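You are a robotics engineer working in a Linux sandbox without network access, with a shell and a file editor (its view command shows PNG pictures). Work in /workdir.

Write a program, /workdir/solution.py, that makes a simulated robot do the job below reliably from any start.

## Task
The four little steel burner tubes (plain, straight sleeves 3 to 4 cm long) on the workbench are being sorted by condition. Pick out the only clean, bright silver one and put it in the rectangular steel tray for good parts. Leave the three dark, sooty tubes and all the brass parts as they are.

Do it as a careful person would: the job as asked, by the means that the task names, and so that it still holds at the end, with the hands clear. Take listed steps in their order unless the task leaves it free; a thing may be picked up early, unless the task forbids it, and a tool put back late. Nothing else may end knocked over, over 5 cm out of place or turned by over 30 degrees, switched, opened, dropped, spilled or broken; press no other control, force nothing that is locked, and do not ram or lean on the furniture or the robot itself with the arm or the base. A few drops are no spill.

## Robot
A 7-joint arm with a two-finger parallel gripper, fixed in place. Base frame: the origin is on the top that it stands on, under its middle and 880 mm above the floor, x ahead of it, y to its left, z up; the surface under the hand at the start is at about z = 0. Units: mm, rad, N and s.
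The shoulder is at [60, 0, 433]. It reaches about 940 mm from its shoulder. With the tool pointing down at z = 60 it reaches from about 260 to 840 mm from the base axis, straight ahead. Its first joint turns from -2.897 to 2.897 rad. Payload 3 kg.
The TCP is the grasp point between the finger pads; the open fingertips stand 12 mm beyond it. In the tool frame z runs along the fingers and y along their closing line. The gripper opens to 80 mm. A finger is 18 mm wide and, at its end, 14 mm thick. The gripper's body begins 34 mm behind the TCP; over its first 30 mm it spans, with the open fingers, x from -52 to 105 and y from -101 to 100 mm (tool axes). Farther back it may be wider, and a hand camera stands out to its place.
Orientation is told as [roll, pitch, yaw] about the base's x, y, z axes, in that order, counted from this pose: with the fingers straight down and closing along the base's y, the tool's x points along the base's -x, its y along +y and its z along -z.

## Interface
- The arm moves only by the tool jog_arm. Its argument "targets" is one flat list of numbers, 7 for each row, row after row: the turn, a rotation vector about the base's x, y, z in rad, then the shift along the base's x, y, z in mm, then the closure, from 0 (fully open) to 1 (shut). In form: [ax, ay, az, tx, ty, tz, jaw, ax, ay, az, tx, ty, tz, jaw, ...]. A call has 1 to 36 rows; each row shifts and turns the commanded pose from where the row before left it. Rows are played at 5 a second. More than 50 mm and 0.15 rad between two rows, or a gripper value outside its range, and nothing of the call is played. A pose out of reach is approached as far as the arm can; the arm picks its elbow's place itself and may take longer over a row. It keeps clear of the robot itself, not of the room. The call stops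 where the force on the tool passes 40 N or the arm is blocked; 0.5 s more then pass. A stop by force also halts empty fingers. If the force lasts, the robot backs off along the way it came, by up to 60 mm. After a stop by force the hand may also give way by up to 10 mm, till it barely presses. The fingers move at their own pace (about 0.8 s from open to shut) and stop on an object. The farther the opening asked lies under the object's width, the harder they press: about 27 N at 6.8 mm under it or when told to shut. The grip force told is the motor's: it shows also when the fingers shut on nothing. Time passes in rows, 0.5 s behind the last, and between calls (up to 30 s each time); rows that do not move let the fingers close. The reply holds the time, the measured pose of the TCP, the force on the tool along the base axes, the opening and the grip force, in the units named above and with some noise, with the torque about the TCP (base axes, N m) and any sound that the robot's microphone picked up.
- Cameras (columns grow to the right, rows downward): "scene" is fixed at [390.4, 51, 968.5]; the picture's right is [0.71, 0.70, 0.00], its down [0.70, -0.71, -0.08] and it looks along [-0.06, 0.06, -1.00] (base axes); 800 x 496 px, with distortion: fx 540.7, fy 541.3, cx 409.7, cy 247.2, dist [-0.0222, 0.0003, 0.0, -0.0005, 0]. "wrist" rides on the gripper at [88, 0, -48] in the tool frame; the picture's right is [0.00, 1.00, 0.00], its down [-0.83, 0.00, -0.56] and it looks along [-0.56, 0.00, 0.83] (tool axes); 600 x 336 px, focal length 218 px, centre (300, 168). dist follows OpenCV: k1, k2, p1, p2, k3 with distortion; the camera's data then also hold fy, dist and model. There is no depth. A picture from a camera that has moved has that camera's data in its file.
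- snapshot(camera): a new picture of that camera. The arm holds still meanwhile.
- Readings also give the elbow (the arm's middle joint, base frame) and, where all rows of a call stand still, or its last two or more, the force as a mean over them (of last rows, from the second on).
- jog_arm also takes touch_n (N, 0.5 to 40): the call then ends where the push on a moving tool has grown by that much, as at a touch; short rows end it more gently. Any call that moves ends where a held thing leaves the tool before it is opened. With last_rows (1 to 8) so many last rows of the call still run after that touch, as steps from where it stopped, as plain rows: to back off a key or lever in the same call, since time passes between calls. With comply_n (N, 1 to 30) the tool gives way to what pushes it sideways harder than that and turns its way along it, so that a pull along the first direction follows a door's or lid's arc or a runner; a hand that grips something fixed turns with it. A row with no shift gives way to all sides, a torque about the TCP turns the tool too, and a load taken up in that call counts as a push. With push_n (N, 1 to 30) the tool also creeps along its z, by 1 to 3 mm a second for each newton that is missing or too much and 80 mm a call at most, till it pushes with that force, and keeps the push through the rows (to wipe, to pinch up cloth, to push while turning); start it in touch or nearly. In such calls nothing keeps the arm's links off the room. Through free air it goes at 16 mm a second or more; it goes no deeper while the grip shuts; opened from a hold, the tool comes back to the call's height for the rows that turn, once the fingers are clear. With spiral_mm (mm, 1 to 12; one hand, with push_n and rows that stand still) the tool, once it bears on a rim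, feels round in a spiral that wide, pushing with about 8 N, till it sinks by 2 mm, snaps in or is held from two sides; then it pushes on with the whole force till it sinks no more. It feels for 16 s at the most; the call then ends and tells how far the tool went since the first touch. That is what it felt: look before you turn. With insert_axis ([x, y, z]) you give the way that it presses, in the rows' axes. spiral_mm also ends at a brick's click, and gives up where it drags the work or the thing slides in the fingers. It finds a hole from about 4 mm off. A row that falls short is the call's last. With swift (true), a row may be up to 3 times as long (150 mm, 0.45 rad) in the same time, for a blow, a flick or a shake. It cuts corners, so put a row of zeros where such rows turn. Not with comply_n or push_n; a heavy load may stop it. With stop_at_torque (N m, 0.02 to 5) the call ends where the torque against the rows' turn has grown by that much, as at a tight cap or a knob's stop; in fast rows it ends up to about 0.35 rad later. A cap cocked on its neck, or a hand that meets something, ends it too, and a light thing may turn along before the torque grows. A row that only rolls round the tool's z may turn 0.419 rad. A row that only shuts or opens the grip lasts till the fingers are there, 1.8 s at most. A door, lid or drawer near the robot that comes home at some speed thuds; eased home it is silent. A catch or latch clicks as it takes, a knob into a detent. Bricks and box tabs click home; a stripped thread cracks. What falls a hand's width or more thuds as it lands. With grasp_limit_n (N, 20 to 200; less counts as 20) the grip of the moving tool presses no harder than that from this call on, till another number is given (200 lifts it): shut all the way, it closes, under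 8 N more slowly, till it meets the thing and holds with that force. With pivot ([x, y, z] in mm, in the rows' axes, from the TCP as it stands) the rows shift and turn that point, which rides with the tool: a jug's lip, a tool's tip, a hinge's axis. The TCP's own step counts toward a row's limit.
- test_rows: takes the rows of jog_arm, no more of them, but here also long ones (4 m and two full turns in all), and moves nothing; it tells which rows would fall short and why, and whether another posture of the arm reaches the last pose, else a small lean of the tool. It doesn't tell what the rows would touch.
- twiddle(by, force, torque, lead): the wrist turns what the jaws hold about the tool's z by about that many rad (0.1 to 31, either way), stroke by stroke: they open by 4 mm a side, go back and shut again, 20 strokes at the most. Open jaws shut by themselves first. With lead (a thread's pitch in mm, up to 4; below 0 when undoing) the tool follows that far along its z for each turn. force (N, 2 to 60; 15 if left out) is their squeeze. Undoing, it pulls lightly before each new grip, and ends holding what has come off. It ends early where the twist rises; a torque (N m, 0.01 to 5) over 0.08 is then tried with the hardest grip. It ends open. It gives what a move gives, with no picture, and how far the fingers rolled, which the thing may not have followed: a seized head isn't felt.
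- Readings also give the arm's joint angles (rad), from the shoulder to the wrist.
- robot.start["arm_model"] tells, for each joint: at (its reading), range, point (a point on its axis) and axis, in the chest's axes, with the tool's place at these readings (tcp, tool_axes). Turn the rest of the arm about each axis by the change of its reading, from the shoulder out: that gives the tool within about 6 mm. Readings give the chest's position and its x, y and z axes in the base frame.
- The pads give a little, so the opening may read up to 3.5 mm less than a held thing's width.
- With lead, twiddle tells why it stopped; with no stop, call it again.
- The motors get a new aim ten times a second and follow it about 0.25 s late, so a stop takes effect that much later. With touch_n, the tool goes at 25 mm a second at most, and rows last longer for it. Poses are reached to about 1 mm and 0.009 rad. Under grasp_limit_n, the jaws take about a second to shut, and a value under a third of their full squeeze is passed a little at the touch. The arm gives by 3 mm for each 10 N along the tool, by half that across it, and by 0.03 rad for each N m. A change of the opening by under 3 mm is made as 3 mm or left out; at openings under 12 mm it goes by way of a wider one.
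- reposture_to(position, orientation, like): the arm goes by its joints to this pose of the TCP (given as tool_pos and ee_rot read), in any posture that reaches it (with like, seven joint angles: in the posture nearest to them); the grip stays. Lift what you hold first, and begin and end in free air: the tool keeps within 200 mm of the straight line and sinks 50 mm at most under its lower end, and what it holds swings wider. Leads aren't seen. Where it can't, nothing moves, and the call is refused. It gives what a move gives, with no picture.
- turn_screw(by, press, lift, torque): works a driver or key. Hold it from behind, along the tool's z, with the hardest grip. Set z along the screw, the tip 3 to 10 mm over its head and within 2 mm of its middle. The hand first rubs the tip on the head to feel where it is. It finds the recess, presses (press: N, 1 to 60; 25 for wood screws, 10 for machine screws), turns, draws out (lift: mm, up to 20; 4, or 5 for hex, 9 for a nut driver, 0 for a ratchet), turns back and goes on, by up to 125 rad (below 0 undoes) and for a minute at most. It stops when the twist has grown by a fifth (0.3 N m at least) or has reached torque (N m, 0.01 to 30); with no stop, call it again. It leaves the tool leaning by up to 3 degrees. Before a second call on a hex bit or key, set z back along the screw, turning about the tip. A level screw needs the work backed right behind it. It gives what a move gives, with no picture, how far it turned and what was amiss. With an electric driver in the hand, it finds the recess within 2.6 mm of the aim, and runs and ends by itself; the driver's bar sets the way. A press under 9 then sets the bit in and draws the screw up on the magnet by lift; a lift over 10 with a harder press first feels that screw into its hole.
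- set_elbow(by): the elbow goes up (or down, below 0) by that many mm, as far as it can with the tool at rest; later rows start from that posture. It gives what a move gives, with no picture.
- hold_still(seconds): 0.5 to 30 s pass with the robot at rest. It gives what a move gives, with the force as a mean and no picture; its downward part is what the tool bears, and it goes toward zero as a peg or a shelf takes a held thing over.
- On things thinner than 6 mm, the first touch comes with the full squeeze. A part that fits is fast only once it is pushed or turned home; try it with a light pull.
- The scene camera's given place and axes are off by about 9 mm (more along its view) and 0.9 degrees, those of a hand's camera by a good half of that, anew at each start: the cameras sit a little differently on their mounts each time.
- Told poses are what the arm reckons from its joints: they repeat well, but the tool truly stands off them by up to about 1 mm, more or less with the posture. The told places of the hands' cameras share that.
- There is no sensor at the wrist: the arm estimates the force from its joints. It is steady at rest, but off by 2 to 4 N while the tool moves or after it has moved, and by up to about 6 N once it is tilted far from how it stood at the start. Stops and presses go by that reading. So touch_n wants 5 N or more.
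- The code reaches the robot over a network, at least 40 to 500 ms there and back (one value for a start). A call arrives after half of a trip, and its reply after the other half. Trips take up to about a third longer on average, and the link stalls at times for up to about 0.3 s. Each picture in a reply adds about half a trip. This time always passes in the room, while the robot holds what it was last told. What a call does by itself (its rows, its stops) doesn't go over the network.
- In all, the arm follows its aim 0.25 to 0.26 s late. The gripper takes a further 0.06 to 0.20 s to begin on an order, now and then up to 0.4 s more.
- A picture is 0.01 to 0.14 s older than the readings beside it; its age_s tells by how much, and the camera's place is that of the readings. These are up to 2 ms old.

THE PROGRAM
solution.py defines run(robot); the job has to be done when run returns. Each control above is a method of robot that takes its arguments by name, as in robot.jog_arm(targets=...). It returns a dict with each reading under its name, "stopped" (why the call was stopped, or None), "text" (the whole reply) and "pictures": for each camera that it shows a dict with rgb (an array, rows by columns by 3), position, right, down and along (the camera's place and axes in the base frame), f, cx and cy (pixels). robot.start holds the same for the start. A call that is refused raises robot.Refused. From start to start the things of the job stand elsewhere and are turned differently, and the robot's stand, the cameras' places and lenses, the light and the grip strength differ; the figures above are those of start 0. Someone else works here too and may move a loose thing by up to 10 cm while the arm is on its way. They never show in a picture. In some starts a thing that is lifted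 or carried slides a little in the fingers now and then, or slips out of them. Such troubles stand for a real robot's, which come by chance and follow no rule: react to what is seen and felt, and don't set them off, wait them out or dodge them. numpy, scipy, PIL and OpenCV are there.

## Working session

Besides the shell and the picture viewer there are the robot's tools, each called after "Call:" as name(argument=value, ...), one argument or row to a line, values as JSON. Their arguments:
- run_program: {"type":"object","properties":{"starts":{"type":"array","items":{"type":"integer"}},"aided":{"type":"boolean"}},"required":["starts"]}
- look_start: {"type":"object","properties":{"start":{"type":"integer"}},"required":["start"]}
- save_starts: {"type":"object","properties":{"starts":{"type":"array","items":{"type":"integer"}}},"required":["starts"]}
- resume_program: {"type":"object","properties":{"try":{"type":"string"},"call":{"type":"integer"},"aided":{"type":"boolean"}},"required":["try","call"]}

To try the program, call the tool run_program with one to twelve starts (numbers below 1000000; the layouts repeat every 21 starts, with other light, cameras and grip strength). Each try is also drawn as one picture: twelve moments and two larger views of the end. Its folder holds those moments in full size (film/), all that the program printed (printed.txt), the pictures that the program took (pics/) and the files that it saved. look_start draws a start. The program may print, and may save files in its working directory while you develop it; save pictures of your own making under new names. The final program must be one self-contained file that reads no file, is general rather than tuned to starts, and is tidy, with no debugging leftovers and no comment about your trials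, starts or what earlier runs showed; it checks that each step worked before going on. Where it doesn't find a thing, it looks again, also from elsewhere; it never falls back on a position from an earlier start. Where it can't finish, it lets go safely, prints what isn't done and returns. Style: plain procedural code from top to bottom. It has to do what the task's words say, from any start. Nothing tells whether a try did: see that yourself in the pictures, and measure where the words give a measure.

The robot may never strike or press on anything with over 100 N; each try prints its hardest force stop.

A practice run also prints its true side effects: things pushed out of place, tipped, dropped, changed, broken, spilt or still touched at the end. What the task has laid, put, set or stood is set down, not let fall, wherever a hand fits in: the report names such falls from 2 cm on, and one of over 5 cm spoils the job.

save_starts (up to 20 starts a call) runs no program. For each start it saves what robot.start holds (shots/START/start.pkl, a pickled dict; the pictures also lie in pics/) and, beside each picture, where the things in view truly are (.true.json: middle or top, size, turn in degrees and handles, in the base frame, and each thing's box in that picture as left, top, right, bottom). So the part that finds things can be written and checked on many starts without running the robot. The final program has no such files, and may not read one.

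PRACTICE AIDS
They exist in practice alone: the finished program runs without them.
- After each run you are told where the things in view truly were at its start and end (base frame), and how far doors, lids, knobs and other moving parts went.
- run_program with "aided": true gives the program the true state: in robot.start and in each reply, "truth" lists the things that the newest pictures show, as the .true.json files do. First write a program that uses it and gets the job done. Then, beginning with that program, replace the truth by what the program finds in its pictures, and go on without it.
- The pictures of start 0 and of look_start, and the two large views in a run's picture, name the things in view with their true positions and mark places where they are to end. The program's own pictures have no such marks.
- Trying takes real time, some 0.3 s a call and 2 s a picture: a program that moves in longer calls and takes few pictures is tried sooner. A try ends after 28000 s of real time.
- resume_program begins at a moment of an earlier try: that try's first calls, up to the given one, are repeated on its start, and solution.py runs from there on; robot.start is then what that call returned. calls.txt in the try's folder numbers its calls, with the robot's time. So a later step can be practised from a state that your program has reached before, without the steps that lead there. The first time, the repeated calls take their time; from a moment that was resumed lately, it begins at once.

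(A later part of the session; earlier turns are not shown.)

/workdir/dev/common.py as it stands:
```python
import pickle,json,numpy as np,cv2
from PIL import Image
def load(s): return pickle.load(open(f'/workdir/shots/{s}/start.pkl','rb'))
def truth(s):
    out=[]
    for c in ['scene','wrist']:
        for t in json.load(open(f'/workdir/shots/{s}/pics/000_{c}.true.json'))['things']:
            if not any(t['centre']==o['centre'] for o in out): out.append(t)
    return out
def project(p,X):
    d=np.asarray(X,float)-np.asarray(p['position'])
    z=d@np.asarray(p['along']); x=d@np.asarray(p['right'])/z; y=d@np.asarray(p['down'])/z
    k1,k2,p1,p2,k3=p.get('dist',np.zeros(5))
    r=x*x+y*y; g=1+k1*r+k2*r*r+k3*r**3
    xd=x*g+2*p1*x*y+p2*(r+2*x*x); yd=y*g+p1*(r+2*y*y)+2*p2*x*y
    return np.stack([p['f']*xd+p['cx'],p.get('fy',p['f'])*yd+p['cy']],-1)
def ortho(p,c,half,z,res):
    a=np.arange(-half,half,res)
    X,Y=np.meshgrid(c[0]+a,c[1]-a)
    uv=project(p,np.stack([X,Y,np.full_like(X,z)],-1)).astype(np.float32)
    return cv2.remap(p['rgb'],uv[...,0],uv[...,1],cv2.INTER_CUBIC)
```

View /workdir/dev/o.png

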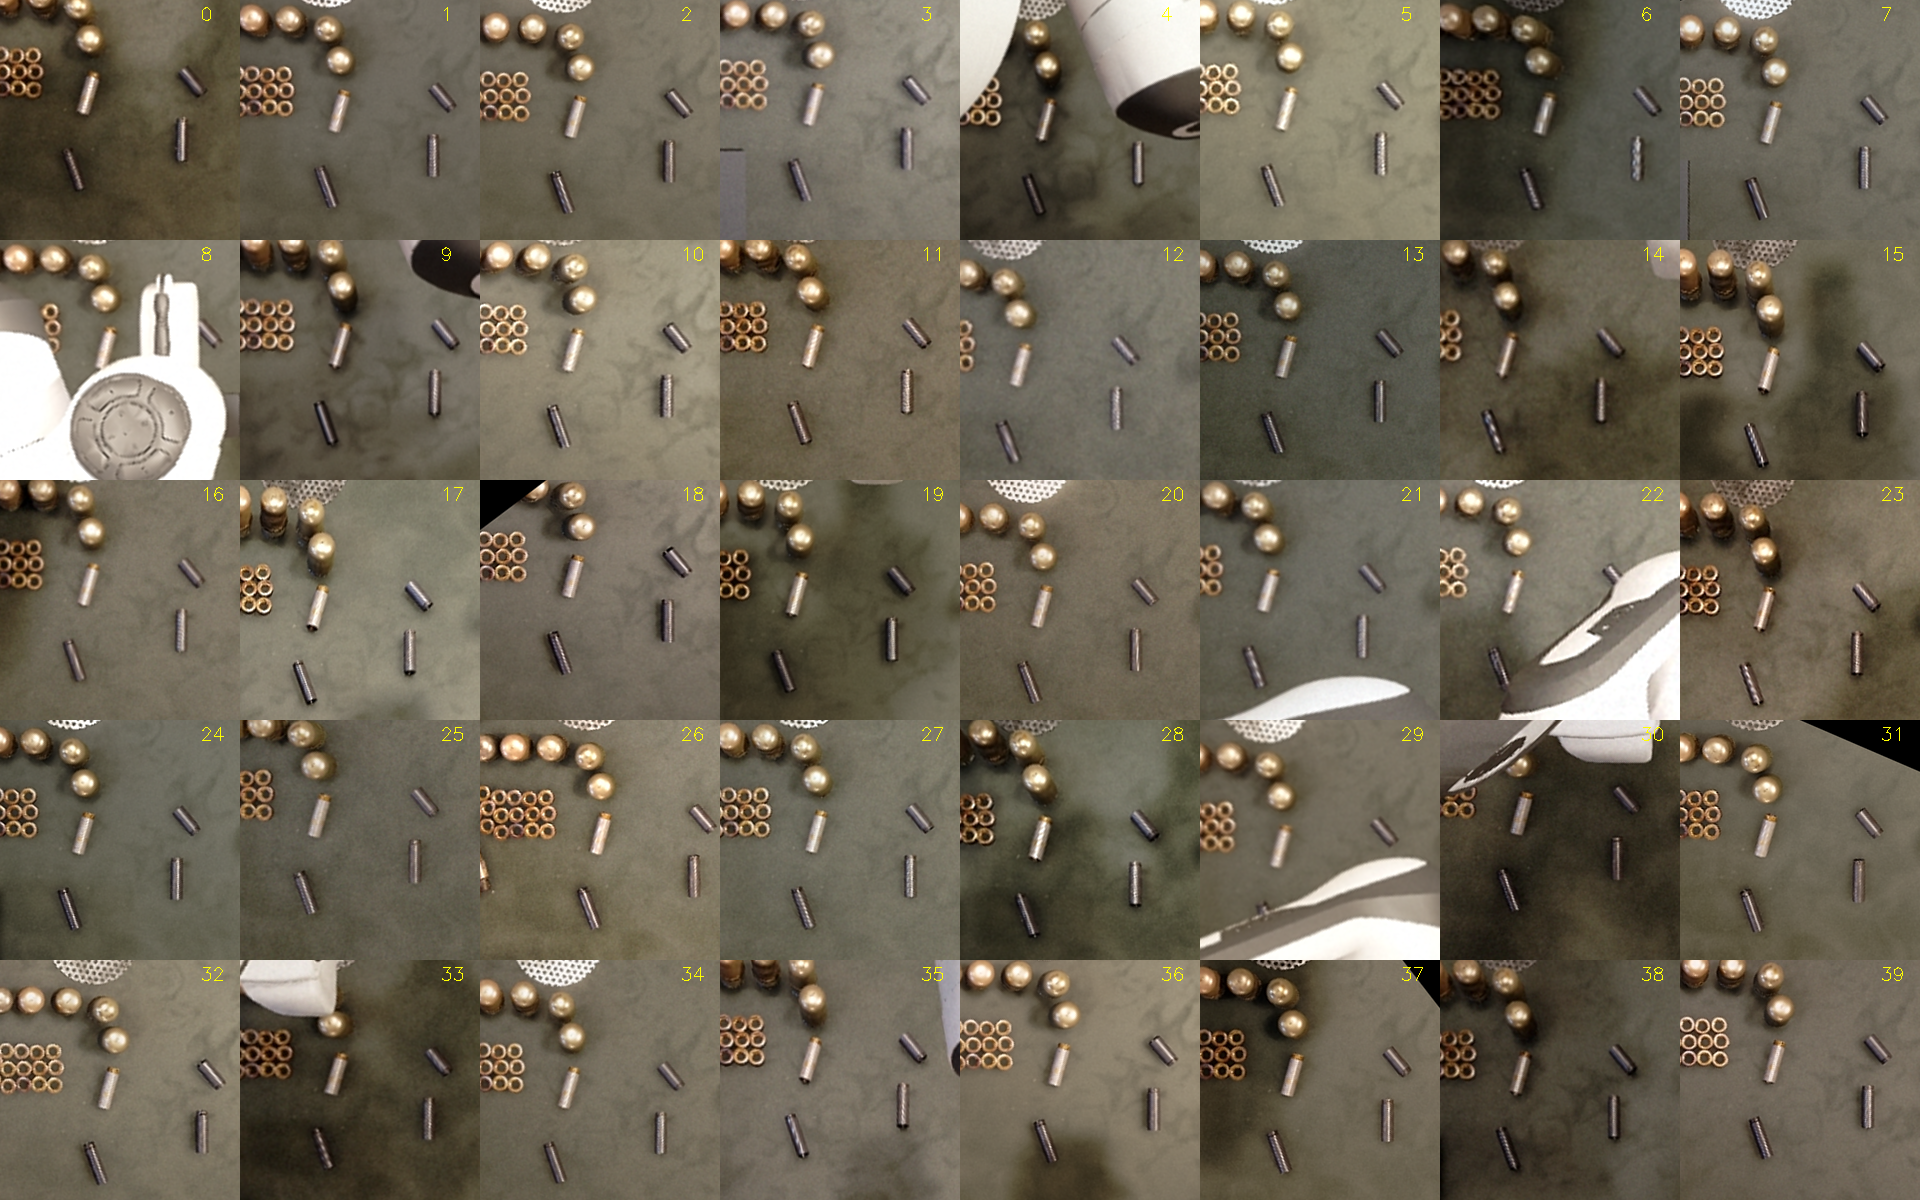

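View /workdir/dev/w.png

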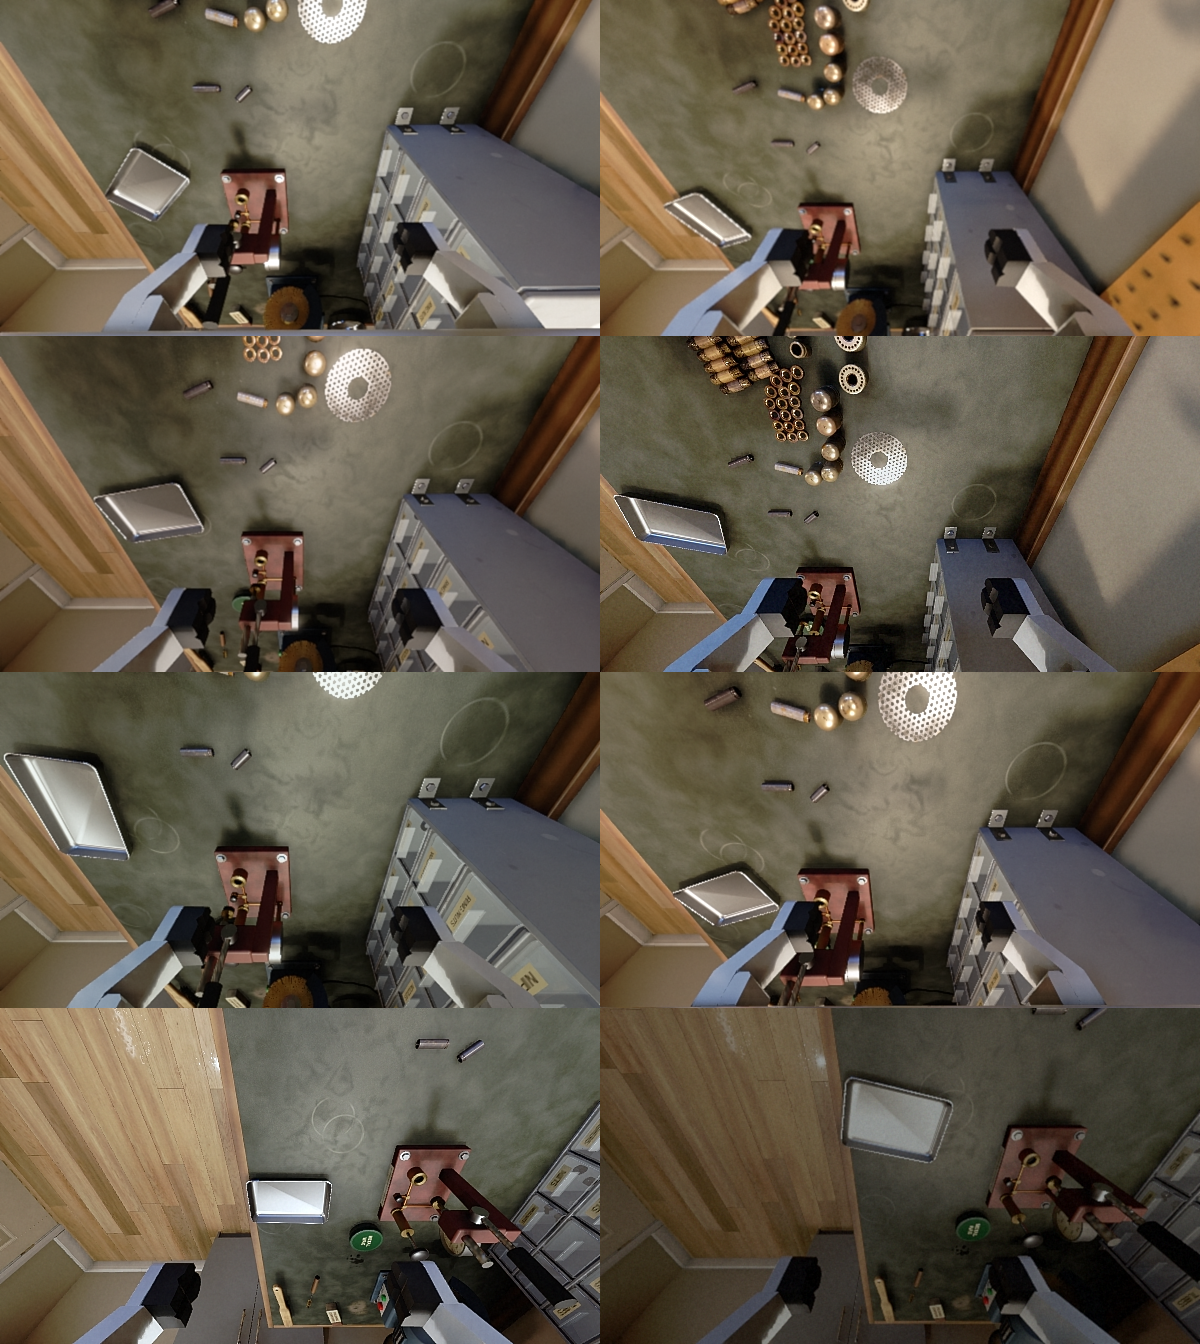

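```bash
cd /workdir; cat > solution.py <<'E'
import numpy as np, pickle
from scipy.spatial.transform import Rotation as R

def run(robot):
    st={'p':np.array(robot.start['tool_pos']),'R':R.from_euler('xyz',robot.start['ee_rot']),'j':0.0}
    log=[]
    def go(p,rpy,j=None,step=45,**kw):
        Rt=R.from_euler('xyz',rpy); d=np.array(p,float)-st['p']; w=(Rt*st['R'].inv()).as_rotvec()
        if j is not None: st['j']=j
        n=int(max(1,np.ceil(np.linalg.norm(d)/step),np.ceil(np.linalg.norm(w)/0.14)))
        rows=[*(w/n),*(d/n),st['j']]*n
        r=robot.jog_arm(targets=[float(x) for x in rows],**kw)
        st['p']=np.array(p,float); st['R']=Rt
        print('go',p,rpy,r['text'],list(r['pictures']),'\n')
        return r
    def snap(c):
        r=robot.snapshot(camera=c); log.append(r); return r
    T=robot.start['truth']
    print(T if not isinstance(T,list) else T[:2])
    tube=np.array([276.,206]); tray=np.array([524.,-46])
    go([450,50,330],[0,0,0]); snap('wrist')
    go([400,80,330],[0,0.5,0]); snap('wrist'); snap('scene')
    y=np.radians(74)
    go([*tube,200],[0,0,y]); snap('wrist')
    go([*tube,120],[0,0,y],0.5); snap('wrist');
    go([*tube,70],[0,0,y],1.0); go([*tube,70],[0,0,y],1.0); snap('wrist')
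    go([*tube,70],[0,0,y],0.55); snap('wrist')
    go([*tube,30],[0,0,y]); snap('wrist')
    r=go([*tube,14],[0,0,y],touch_n=6); snap('wrist'); snap('scene')
    go([*tube,14],[0,0,y],1.0); snap('wrist')
    go([*tube,70],[0,0,y]); snap('wrist')
    go([*tray,70],[0,0,y]); snap('wrist')
    go([*tray,16],[0,0,y],touch_n=6); snap('wrist')
    go([*tray,16],[0,0,y],0.65); snap('wrist')
    go([*tray,100],[0,0,y]); snap('wrist')
    go([*tray,200],[0,0,y],0); snap('wrist'); r=snap('scene')
    print(r['text'])
    pickle.dump(log,open('log.pkl','wb'))
E
```

```text
(no output)
```

Call:
run_program(
  starts=[2],
  aided=true,
)

```text
start 2: the program ran to its end; ended at 28 s after 34 calls; force stops 0; side effects: none; picture: runs/003_start2/film.png
truly, at the start (base frame, mm): burner tube middle [276.0, 206.0, 6.0], turned 164.0 degrees; steel parts tray middle [524.0, -46.0, 11.0], turned 77.0 degrees; clamp lever middle [558.0, 210.0, 210.0], turned to 0.0 degrees (shut 0.0, open 90.0); clamp ram middle [580.0, 190.0, 170.0], slid to 0.0 (shut 0.0, open 32.0); sealing pad middle [580.0, 190.0, 103.0], slid to -0.0 (shut 0.0, open 13.0); hand pump middle [680.0, 180.0, 123.0], slid to -0.0 (shut 0.0, open 40.0); vent button middle [635.0, 170.0, 32.0], slid to -0.0 (shut 0.0, open 4.0); burner tube middle [370.0, 161.0, 6.0], turned 0.0 degrees; short burner tube middle [380.0, 218.0, 7.0], turned 40.0 degrees; burner tube middle [263.0, 130.0, 6.0], turned 20.0 degrees; lid of the wax tin middle [770.0, 130.0, 20.0], turned 0.0 degrees
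truly, at the end (base frame, mm): burner tube middle [524.0, -47.0, 10.0], turned 170.0 degrees; steel parts tray middle [524.0, -46.0, 11.0], turned 77.0 degrees; clamp ram middle [580.0, 190.0, 170.0], slid to 0.0 (shut 0.0, open 32.0); clamp lever middle [558.0, 210.0, 210.0], turned to 0.0 degrees (shut 0.0, open 90.0); sealing pad middle [580.0, 190.0, 103.0], slid to -0.0 (shut 0.0, open 13.0); hand pump middle [680.0, 180.0, 123.0], slid to -0.0 (shut 0.0, open 40.0); vent button middle [635.0, 170.0, 32.0], slid to -0.0 (shut 0.0, open 4.0); burner tube middle [370.0, 161.0, 6.0], turned 0.0 degrees; gauge needle middle [658.0, 248.0, 103.0], turned to -0.0 degrees (shut 0.0, open 275.0); lid of the wax tin middle [770.0, 130.0, 20.0], turned 0.0 degrees; tin of wax middle [770.0, 130.0, 11.0], turned 0.0 degrees; short burner tube middle [380.0, 218.0, 7.0], turned 40.0 degrees; burner tube middle [263.0, 130.0, 6.0], turned 20.0 degrees; short domed cap middle [279.0, 254.0, 20.0], turned 0.0 degrees; knurled ring nut middle [221.0, 208.0, 4.0], turned 0.0 degrees
truly, parts that move: clamp lever turns from 0 (shut) to 90 (open) degrees: 0 at the start, 0 to 0 on the way, 0 at the end; clamp ram slides from 0 (shut) to 32 (open) mm: 0 at the start, 0 to 0 on the way, 0 at the end; sealing pad slides from 0 (shut) to 13 (open) mm: -0 at the start, -0 to -0 on the way, -0 at the end; hand pump slides from 0 (shut) to 40 (open) mm: -0 at the start, -0 to -0 on the way, -0 at the end; vent button slides from 0 (shut) to 4 (open) mm: -0 at the start, -0 to -0 on the way, -0 at the end; gauge needle turns from 0 (shut) to 275 (open) degrees: -0 at the start, -0 to -0 on the way, -0 at the end
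s: [-0.466, 0.637, 0.243, 2.36, -0.723, 0.215, -0.853]
elbow: [294.0, -96.1, 639.1]
joints allow a turn about the tool's z of: [4.363, -3.142]
chest position: [-0.1, 0.1, 433.0]
chest axes: [[1.0, -0.0001, 0.0], [0.0001, 1.0, 0.0], [0.0, 0.0, 1.0]] [] 

go [np.float64(524.0), np.float64(-46.0), 16] [0, 0, np.float64(1.2915436464758039)] time_s: 23.4
tool_pos: [524.1, -46.2, 18.4]
ee_rot: [0.002, 0.0, 1.293]
contact_force: [-0.3, 0.9, 1.7]
torque: [-0.12, 0.17, -0.15]
gripper_width: 11.3
grasp_force: 41.0
joint angles: [-0.363, 0.784, 0.127, 2.272, -0.778, 0.129, -0.791]
elbow: [326.1, -90.1, 599.2]
joints allow a turn about the tool's z of: [4.363, -3.142]
chest position: [-0.1, 0.1, 433.0]
chest axes: [[1.0, 0.0, 0.0], [0.0, 1.0, 0.0], [0.0, 0.0, 1.0]]
stopped in row 2: the force on the tool changed by as much as was asked; the commanded pose now lies on the row's line, as far along as the tool got [] 

go [np.float64(524.0), np.float64(-46.0), 16] [0, 0, np.float64(1.2915436464758039)] time_s: 24.7
tool_pos: [524.1, -46.2, 18.3]
ee_rot: [0.002, 0.0, 1.293]
contact_force: [-0.2, 0.8, 1.4]
mean force: [-0.22, 0.86, 1.4]
torque: [-0.12, 0.18, -0.16]
gripper_width: 28.3
grasp_force: 0.1
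joint angles: [-0.363, 0.784, 0.127, 2.272, -0.778, 0.129, -0.791]
elbow: [326.1, -90.1, 599.2]
joints allow a turn about the tool's z of: [4.363, -3.142]
chest position: [-0.1, 0.1, 433.0]
chest axes: [[1.0, 0.0, 0.0], [0.0, 1.0, 0.0], [0.0, 0.0, 1.0]] [] 

go [np.float64(524.0), np.float64(-46.0), 100] [0, 0, np.float64(1.2915436464758039)] time_s: 26.1
tool_pos: [523.2, -45.9, 102.2]
ee_rot: [0.002, 0.0, 1.293]
contact_force: [0.1, -1.2, -1.4]
torque: [0.12, 0.01, -0.19]
gripper_width: 28.3
grasp_force: 0.0
joint angles: [-0.532, 0.545, 0.319, 2.409, -0.665, 0.267, -0.902]
elbow: [272.0, -94.9, 663.1]
joints allow a turn about the tool's z of: [4.189, -3.142]
chest position: [-0.1, 0.1, 433.0]
chest axes: [[1.0, 0.0, 0.0], [0.0, 1.0, 0.0], [0.0, 0.0, 1.0]] [] 

go [np.float64(524.0), np.float64(-46.0), 200] [0, 0, np.float64(1.2915436464758039)] time_s: 27.7
tool_pos: [523.3, -46.2, 202.3]
ee_rot: [0.0, 0.0, 1.293]
contact_force: [-0.6, -1.2, -2.8]
torque: [0.09, -0.06, -0.14]
gripper_width: 79.8
grasp_force: 0.1
joint angles: [-0.768, 0.258, 0.618, 2.503, -0.344, 0.45, -1.147]
elbow: [198.0, -67.1, 720.9]
joints allow a turn about the tool's z of: [3.491, -2.967]
chest position: [-0.1, 0.1, 433.0]
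chest axes: [[1.0, 0.0, 0.0], [0.0, 1.0, 0.0], [0.0, 0.0, 1.0]] [] 

taken
```

View /workdir/runs/003_start2/film.png

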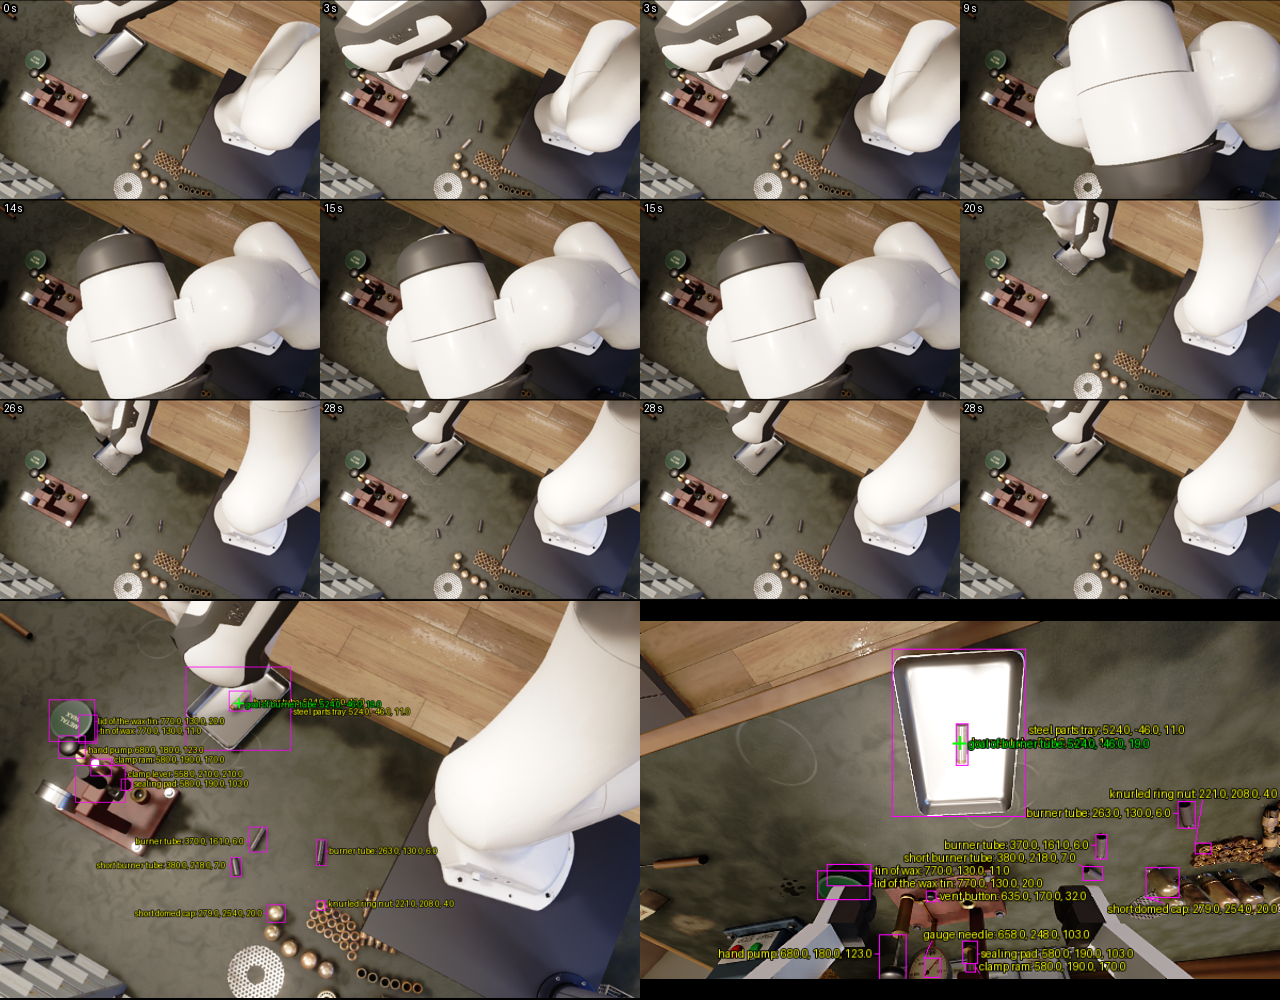

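```bash
cd /workdir/runs/003_start2; ls . film pics | head -90 | tr '\n' ' '; echo; grep -E "^go|tool_pos|width|grasp|stopped|joint ang|contact" printed.txt | sed 's/np.float64//g' | head -80; cd ../../dev; python3 -c "
from common import *
L=pickle.load(open('../runs/003_start2/log.pkl','rb'))
print(L[0].keys())
ims=[l['pictures']['wrist']['rgb'] for l in L if 'wrist' in l['pictures']]
print(len(ims))
Image.fromarray(np.vstack([np.hstack(ims[i:i+3]) for i in range(0,15,3)])).save('w.png')
"
```

```text
.: calls.txt film film.png log.pkl pics printed.txt solution.py  film: 00_0s.png 01_3s.png 02_3s.png 03_9s.png 04_14s.png 05_15s.png 06_15s.png 07_20s.png 08_26s.png 09_28s.png 10_28s.png 11_28s.png  pics: 000_scene.json 000_scene.png 000_wrist.json 000_wrist.png 002_wrist.json 002_wrist.png 004_wrist.json 004_wrist.png 005_scene.json 005_scene.png 007_wrist.json 007_wrist.png 009_wrist.json 009_wrist.png 013_wrist.json 013_wrist.png 015_wrist.json 015_wrist.png 017_wrist.json 017_wrist.png 020_wrist.json 020_wrist.png 021_scene.json 021_scene.png 023_wrist.json 023_wrist.png 025_wrist.json 025_wrist.png 028_wrist.json 028_wrist.png 030_wrist.json 030_wrist.png 032_wrist.json 032_wrist.png 035_wrist.json 035_wrist.png 037_wrist.json 037_wrist.png 038_scene.json 038_scene.png 
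go [450, 50, 330] [0, 0, 0] time_s: 1.2
tool_pos: [449.4, 50.6, 329.6]
contact_force: [-1.2, -1.4, -1.4]
gripper_width: 80.0
grasp_force: 0.0
joint angles: [0.14, -0.314, -0.01, 2.698, -0.009, 0.756, 0.136]
go [400, 80, 330] [0, 0.5, 0] time_s: 3.0
tool_pos: [400.8, 80.5, 330.4]
contact_force: [-0.2, -2.6, -1.6]
gripper_width: 80.0
grasp_force: 0.1
joint angles: [0.183, -0.15, 0.002, 2.48, 0.093, 1.307, 0.138]
go [(276.0), (206.0), 200] [0, 0, (1.2915436464758039)] time_s: 6.2
tool_pos: [276.3, 206.1, 199.7]
contact_force: [0.8, 0.1, -1.9]
gripper_width: 80.0
grasp_force: 0.1
joint angles: [0.476, -0.155, 0.353, 3.033, 0.208, 0.26, -0.674]
go [(276.0), (206.0), 120] [0, 0, (1.2915436464758039)] time_s: 7.9
tool_pos: [276.4, 205.7, 119.6]
contact_force: [1.5, -1.5, 0.6]
gripper_width: 40.0
grasp_force: 0.1
joint angles: [0.745, 0.278, -0.148, 2.93, -0.616, -0.073, -0.077]
go [(276.0), (206.0), 70] [0, 0, (1.2915436464758039)] time_s: 9.3
tool_pos: [276.2, 206.1, 69.9]
contact_force: [-0.1, 0.3, -0.1]
gripper_width: 0.0
grasp_force: 31.7
joint angles: [0.908, 0.527, -0.267, 2.852, -0.56, -0.258, -0.073]
go [(276.0), (206.0), 70] [0, 0, (1.2915436464758039)] time_s: 10.2
tool_pos: [276.2, 206.1, 70.0]
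contact_force: [-0.5, -0.4, -0.8]
gripper_width: 0.0
grasp_force: 32.2
joint angles: [0.909, 0.527, -0.267, 2.852, -0.56, -0.258, -0.073]
go [(276.0), (206.0), 70] [0, 0, (1.2915436464758039)] time_s: 11.7
tool_pos: [276.2, 206.1, 70.0]
contact_force: [-0.5, -0.4, -0.8]
gripper_width: 36.1
grasp_force: 0.1
joint angles: [0.909, 0.527, -0.267, 2.852, -0.56, -0.258, -0.073]
go [(276.0), (206.0), 30] [0, 0, (1.2915436464758039)] time_s: 12.8
tool_pos: [276.4, 206.3, 29.9]
contact_force: [0.9, -1.4, -0.3]
gripper_width: 36.1
grasp_force: 0.0
joint angles: [0.941, 0.707, -0.265, 2.773, -0.511, -0.363, -0.075]
go [(276.0), (206.0), 14] [0, 0, (1.2915436464758039)] time_s: 14.4
tool_pos: [276.2, 206.3, 14.4]
contact_force: [-0.9, -1.7, -0.5]
gripper_width: 36.1
grasp_force: 0.0
joint angles: [0.949, 0.771, -0.262, 2.742, -0.492, -0.398, -0.075]
go [(276.0), (206.0), 14] [0, 0, (1.2915436464758039)] time_s: 16.2
tool_pos: [276.2, 206.1, 14.4]
contact_force: [-0.9, -1.7, -0.5]
gripper_width: 11.3
grasp_force: 41.1
joint angles: [0.949, 0.773, -0.262, 2.742, -0.492, -0.398, -0.075]
go [(276.0), (206.0), 70] [0, 0, (1.2915436464758039)] time_s: 17.5
tool_pos: [276.2, 205.8, 69.8]
contact_force: [-1.0, 0.2, -2.6]
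gripper_width: 11.3
grasp_force: 40.9
joint angles: [0.906, 0.527, -0.262, 2.854, -0.546, -0.258, -0.084]
go [(524.0), (-46.0), 70] [0, 0, (1.2915436464758039)] time_s: 20.0
tool_pos: [524.8, -45.3, 70.1]
contact_force: [-0.7, -0.2, -0.8]
gripper_width: 11.3
grasp_force: 40.9
joint angles: [-0.466, 0.637, 0.243, 2.36, -0.723, 0.215, -0.853]
go [(524.0), (-46.0), 16] [0, 0, (1.2915436464758039)] time_s: 23.4
tool_pos: [524.1, -46.2, 18.4]
contact_force: [-0.3, 0.9, 1.7]
gripper_width: 11.3
grasp_force: 41.0
joint angles: [-0.363, 0.784, 0.127, 2.272, -0.778, 0.129, -0.791]
stopped in row 2: the force on the tool changed by as much as was asked; the commanded pose now lies on the row's line, as far along as the tool got [] 
go [(524.0), (-46.0), 16] [0, 0, (1.2915436464758039)] time_s: 24.7
dict_keys(['stopped', 'text', 'taken', 'truth', 'pictures'])
15
```

View /workdir/dev/w.png

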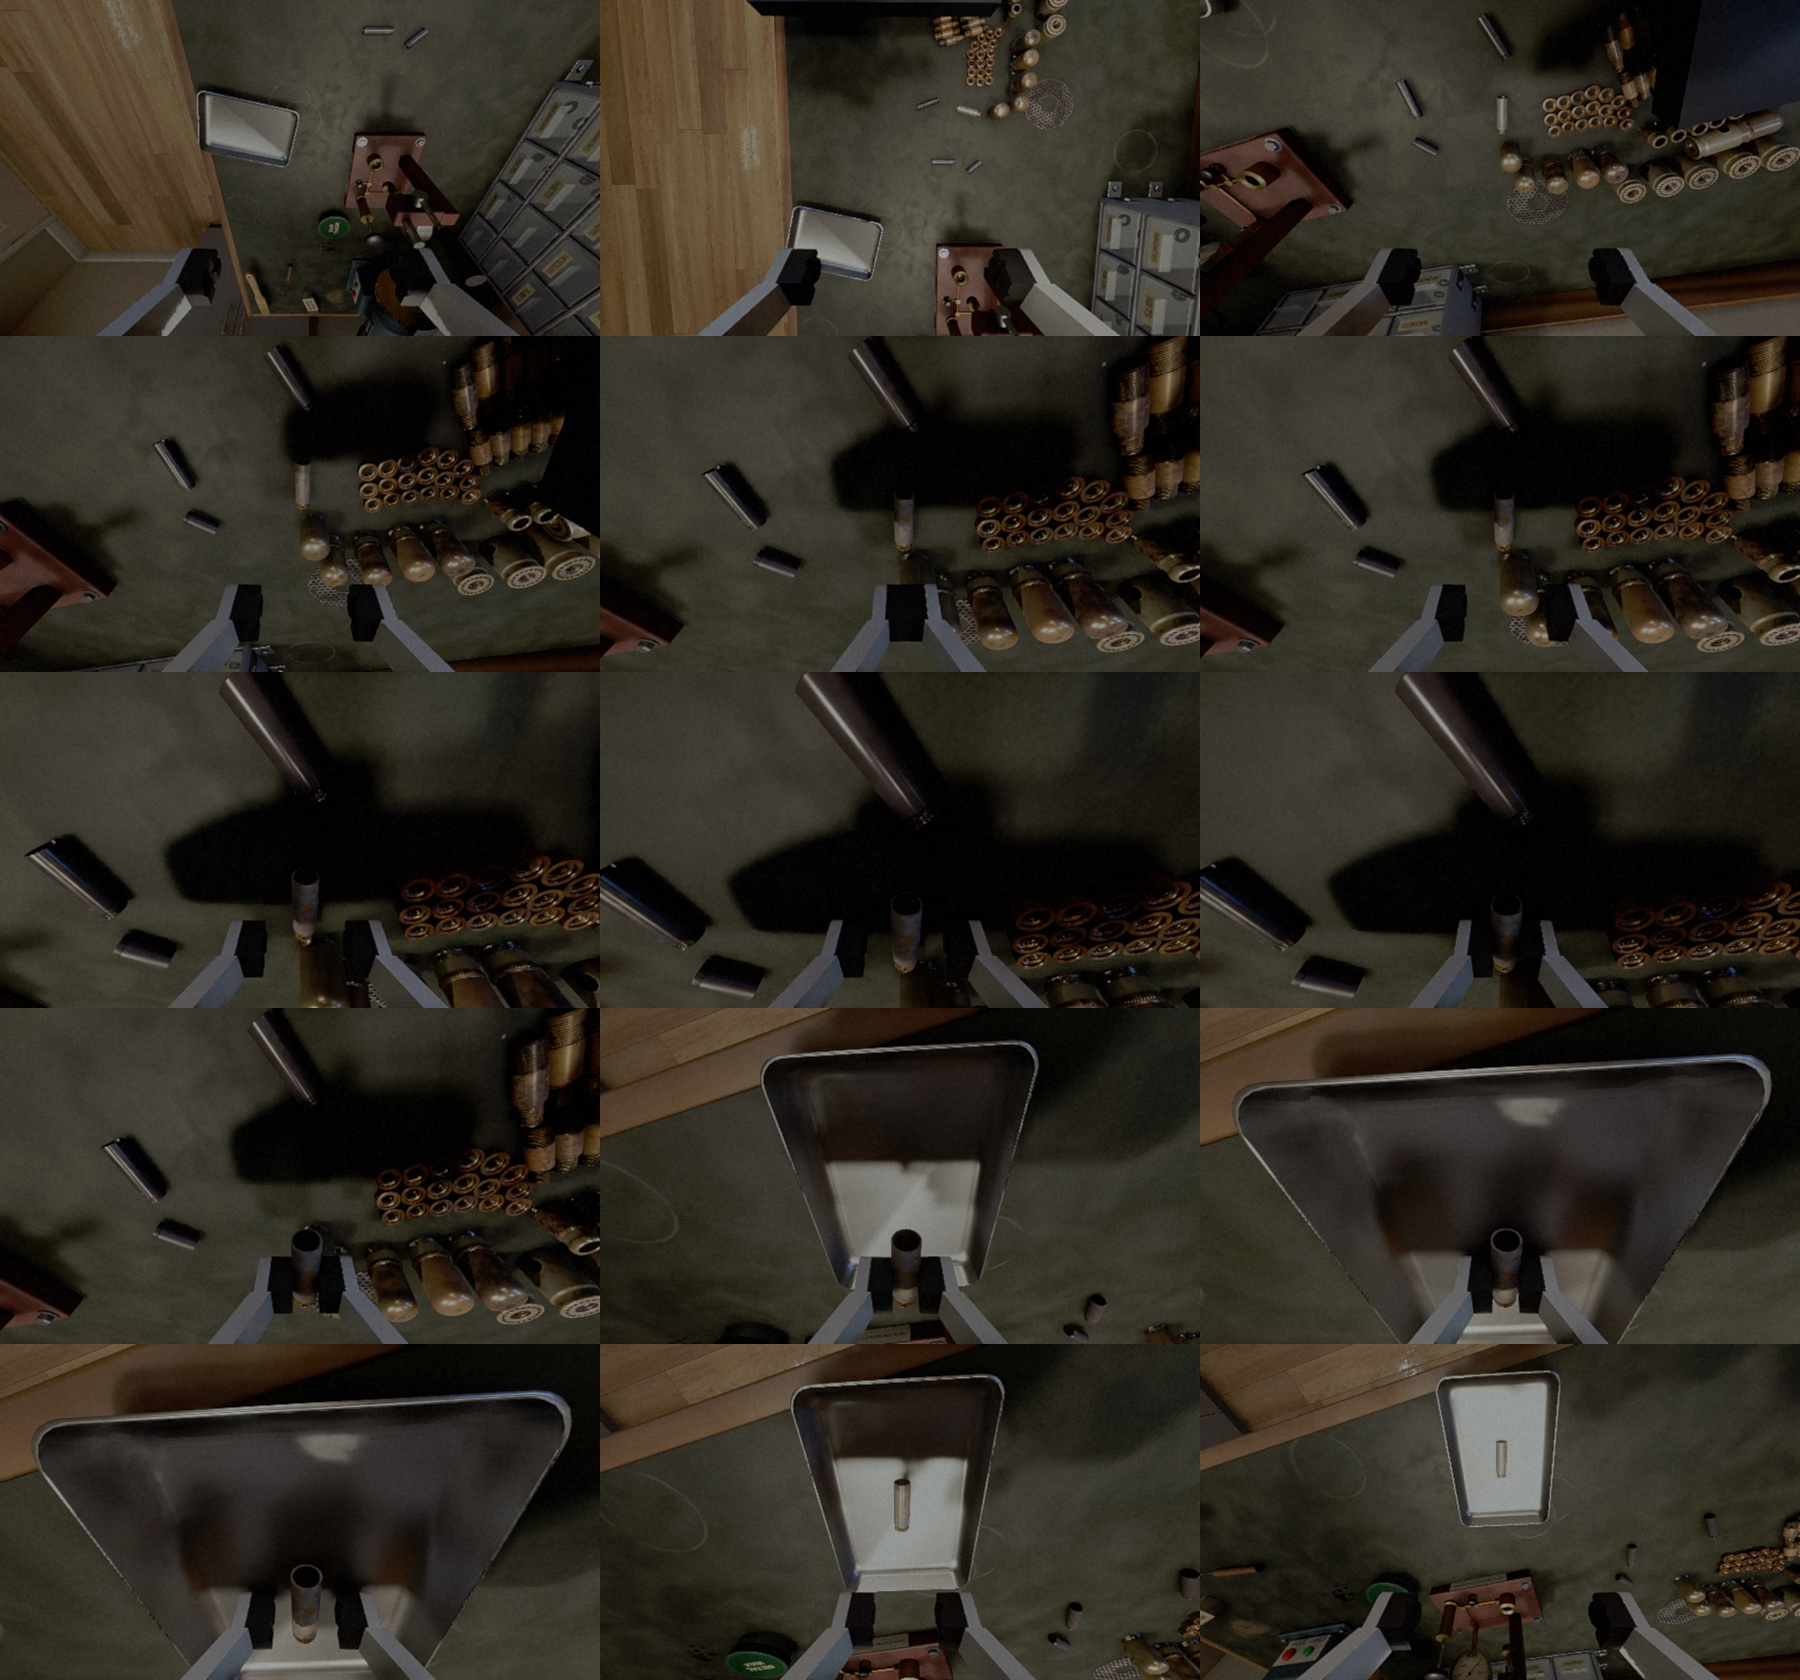

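```bash
cd /workdir; cat > solution.py <<'E'
import numpy as np, pickle
from scipy.spatial.transform import Rotation as R

def run(robot):
    st={'p':np.array(robot.start['tool_pos']),'R':R.from_euler('xyz',robot.start['ee_rot']),'j':0.0,'r':robot.start}
    log=[]; K={}; ev=[]
    def upd(r,tag):
        for t in r.get('truth') or []:
            k='tray' if 'tray' in t['name'] else 'tube' if t.get('size')==[12.0,13.0,42.0] else None
            if k:
                if k in K and np.linalg.norm(np.array(K[k]['centre'])-t['centre'])>3: ev.append((tag,st['r']['time_s'],k,K[k]['centre'],K[k]['yaw'],t['centre'],t['yaw']))
                K[k]=t
    def go(p,rpy,j=None,step=45,**kw):
        Rt=R.from_euler('xyz',rpy); d=np.array(p,float)-st['p']; w=(Rt*st['R'].inv()).as_rotvec()
        if j is not None: st['j']=j
        n=int(max(1,np.ceil(np.linalg.norm(d)/step),np.ceil(np.linalg.norm(w)/0.14)))
        rows=[*(w/n),*(d/n),st['j']]*n
        r=robot.jog_arm(targets=[float(x) for x in rows],**kw)
        st['p']=np.array(p,float); st['R']=Rt; st['r']=r
        if r['stopped']: st['p']=np.array(r['tool_pos'])
        log.append(dict(tag='move',goal=list(p),**{k:v for k,v in r.items() if k not in('text','truth')}))
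        return r
    def snap(c,tag):
        r=robot.snapshot(camera=c); upd(r,tag)
        log.append(dict(tag=tag,pic=r['pictures'][c],truth=r['truth'],K=dict(K),tool=st['r']['tool_pos'],rot=st['r']['ee_rot'],width=st['r']['gripper_width'])); return r
    upd(robot.start,'start')
    def tube():
        t=K['tube']; return np.array(t['centre'][:2]),np.radians((t['yaw']-90+60)%180-60)
    go([*st['p'][:2],340],[0,0,0])
    go([300,-330,340],[0,0,0]); snap('scene','park')
    go([400,80,340],[0,0.5,0]); snap('wrist','survey')
    p,y=tube(); go([*p,200],[0,0,y],0.5); snap('wrist','t200')
    p,y=tube(); go([*p,130],[0,0,y]); snap('wrist','t130')
    p,y=tube(); go([*p,70],[0,0,y]); snap('wrist','t70')
    p,y=tube(); go([*p,70],[0,0,y])
    go([*p,14],[0,0,y],touch_n=8); snap('wrist','t14')
    go([*p,14],[0,0,y],1.0)
    go([*p,55],[0,0,y]); snap('wrist','lift'); snap('scene','liftscene')
    q=np.array(K['tray']['centre'][:2])
    go([340,20,55],[0,0,0]); snap('wrist','via'); snap('scene','viascene')
    q=np.array(K['tray']['centre'][:2])
    go([*q,55],[0,0,0]); snap('wrist','over')
    q=np.array(K['tray']['centre'][:2])
    go([*q,55],[0,0,0])
    go([*q,16],[0,0,0],touch_n=6)
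    go(st['p'],[0,0,0],0.65)
    go([*q,150],[0,0,0]); snap('wrist','end150')
    go([*q,340],[0,0,0]); go([300,-330,340],[0,0,0]); snap('scene','endpark')
    pickle.dump(dict(log=log,ev=ev),open('log.pkl','wb'))
E
```

```text
(no output)
```

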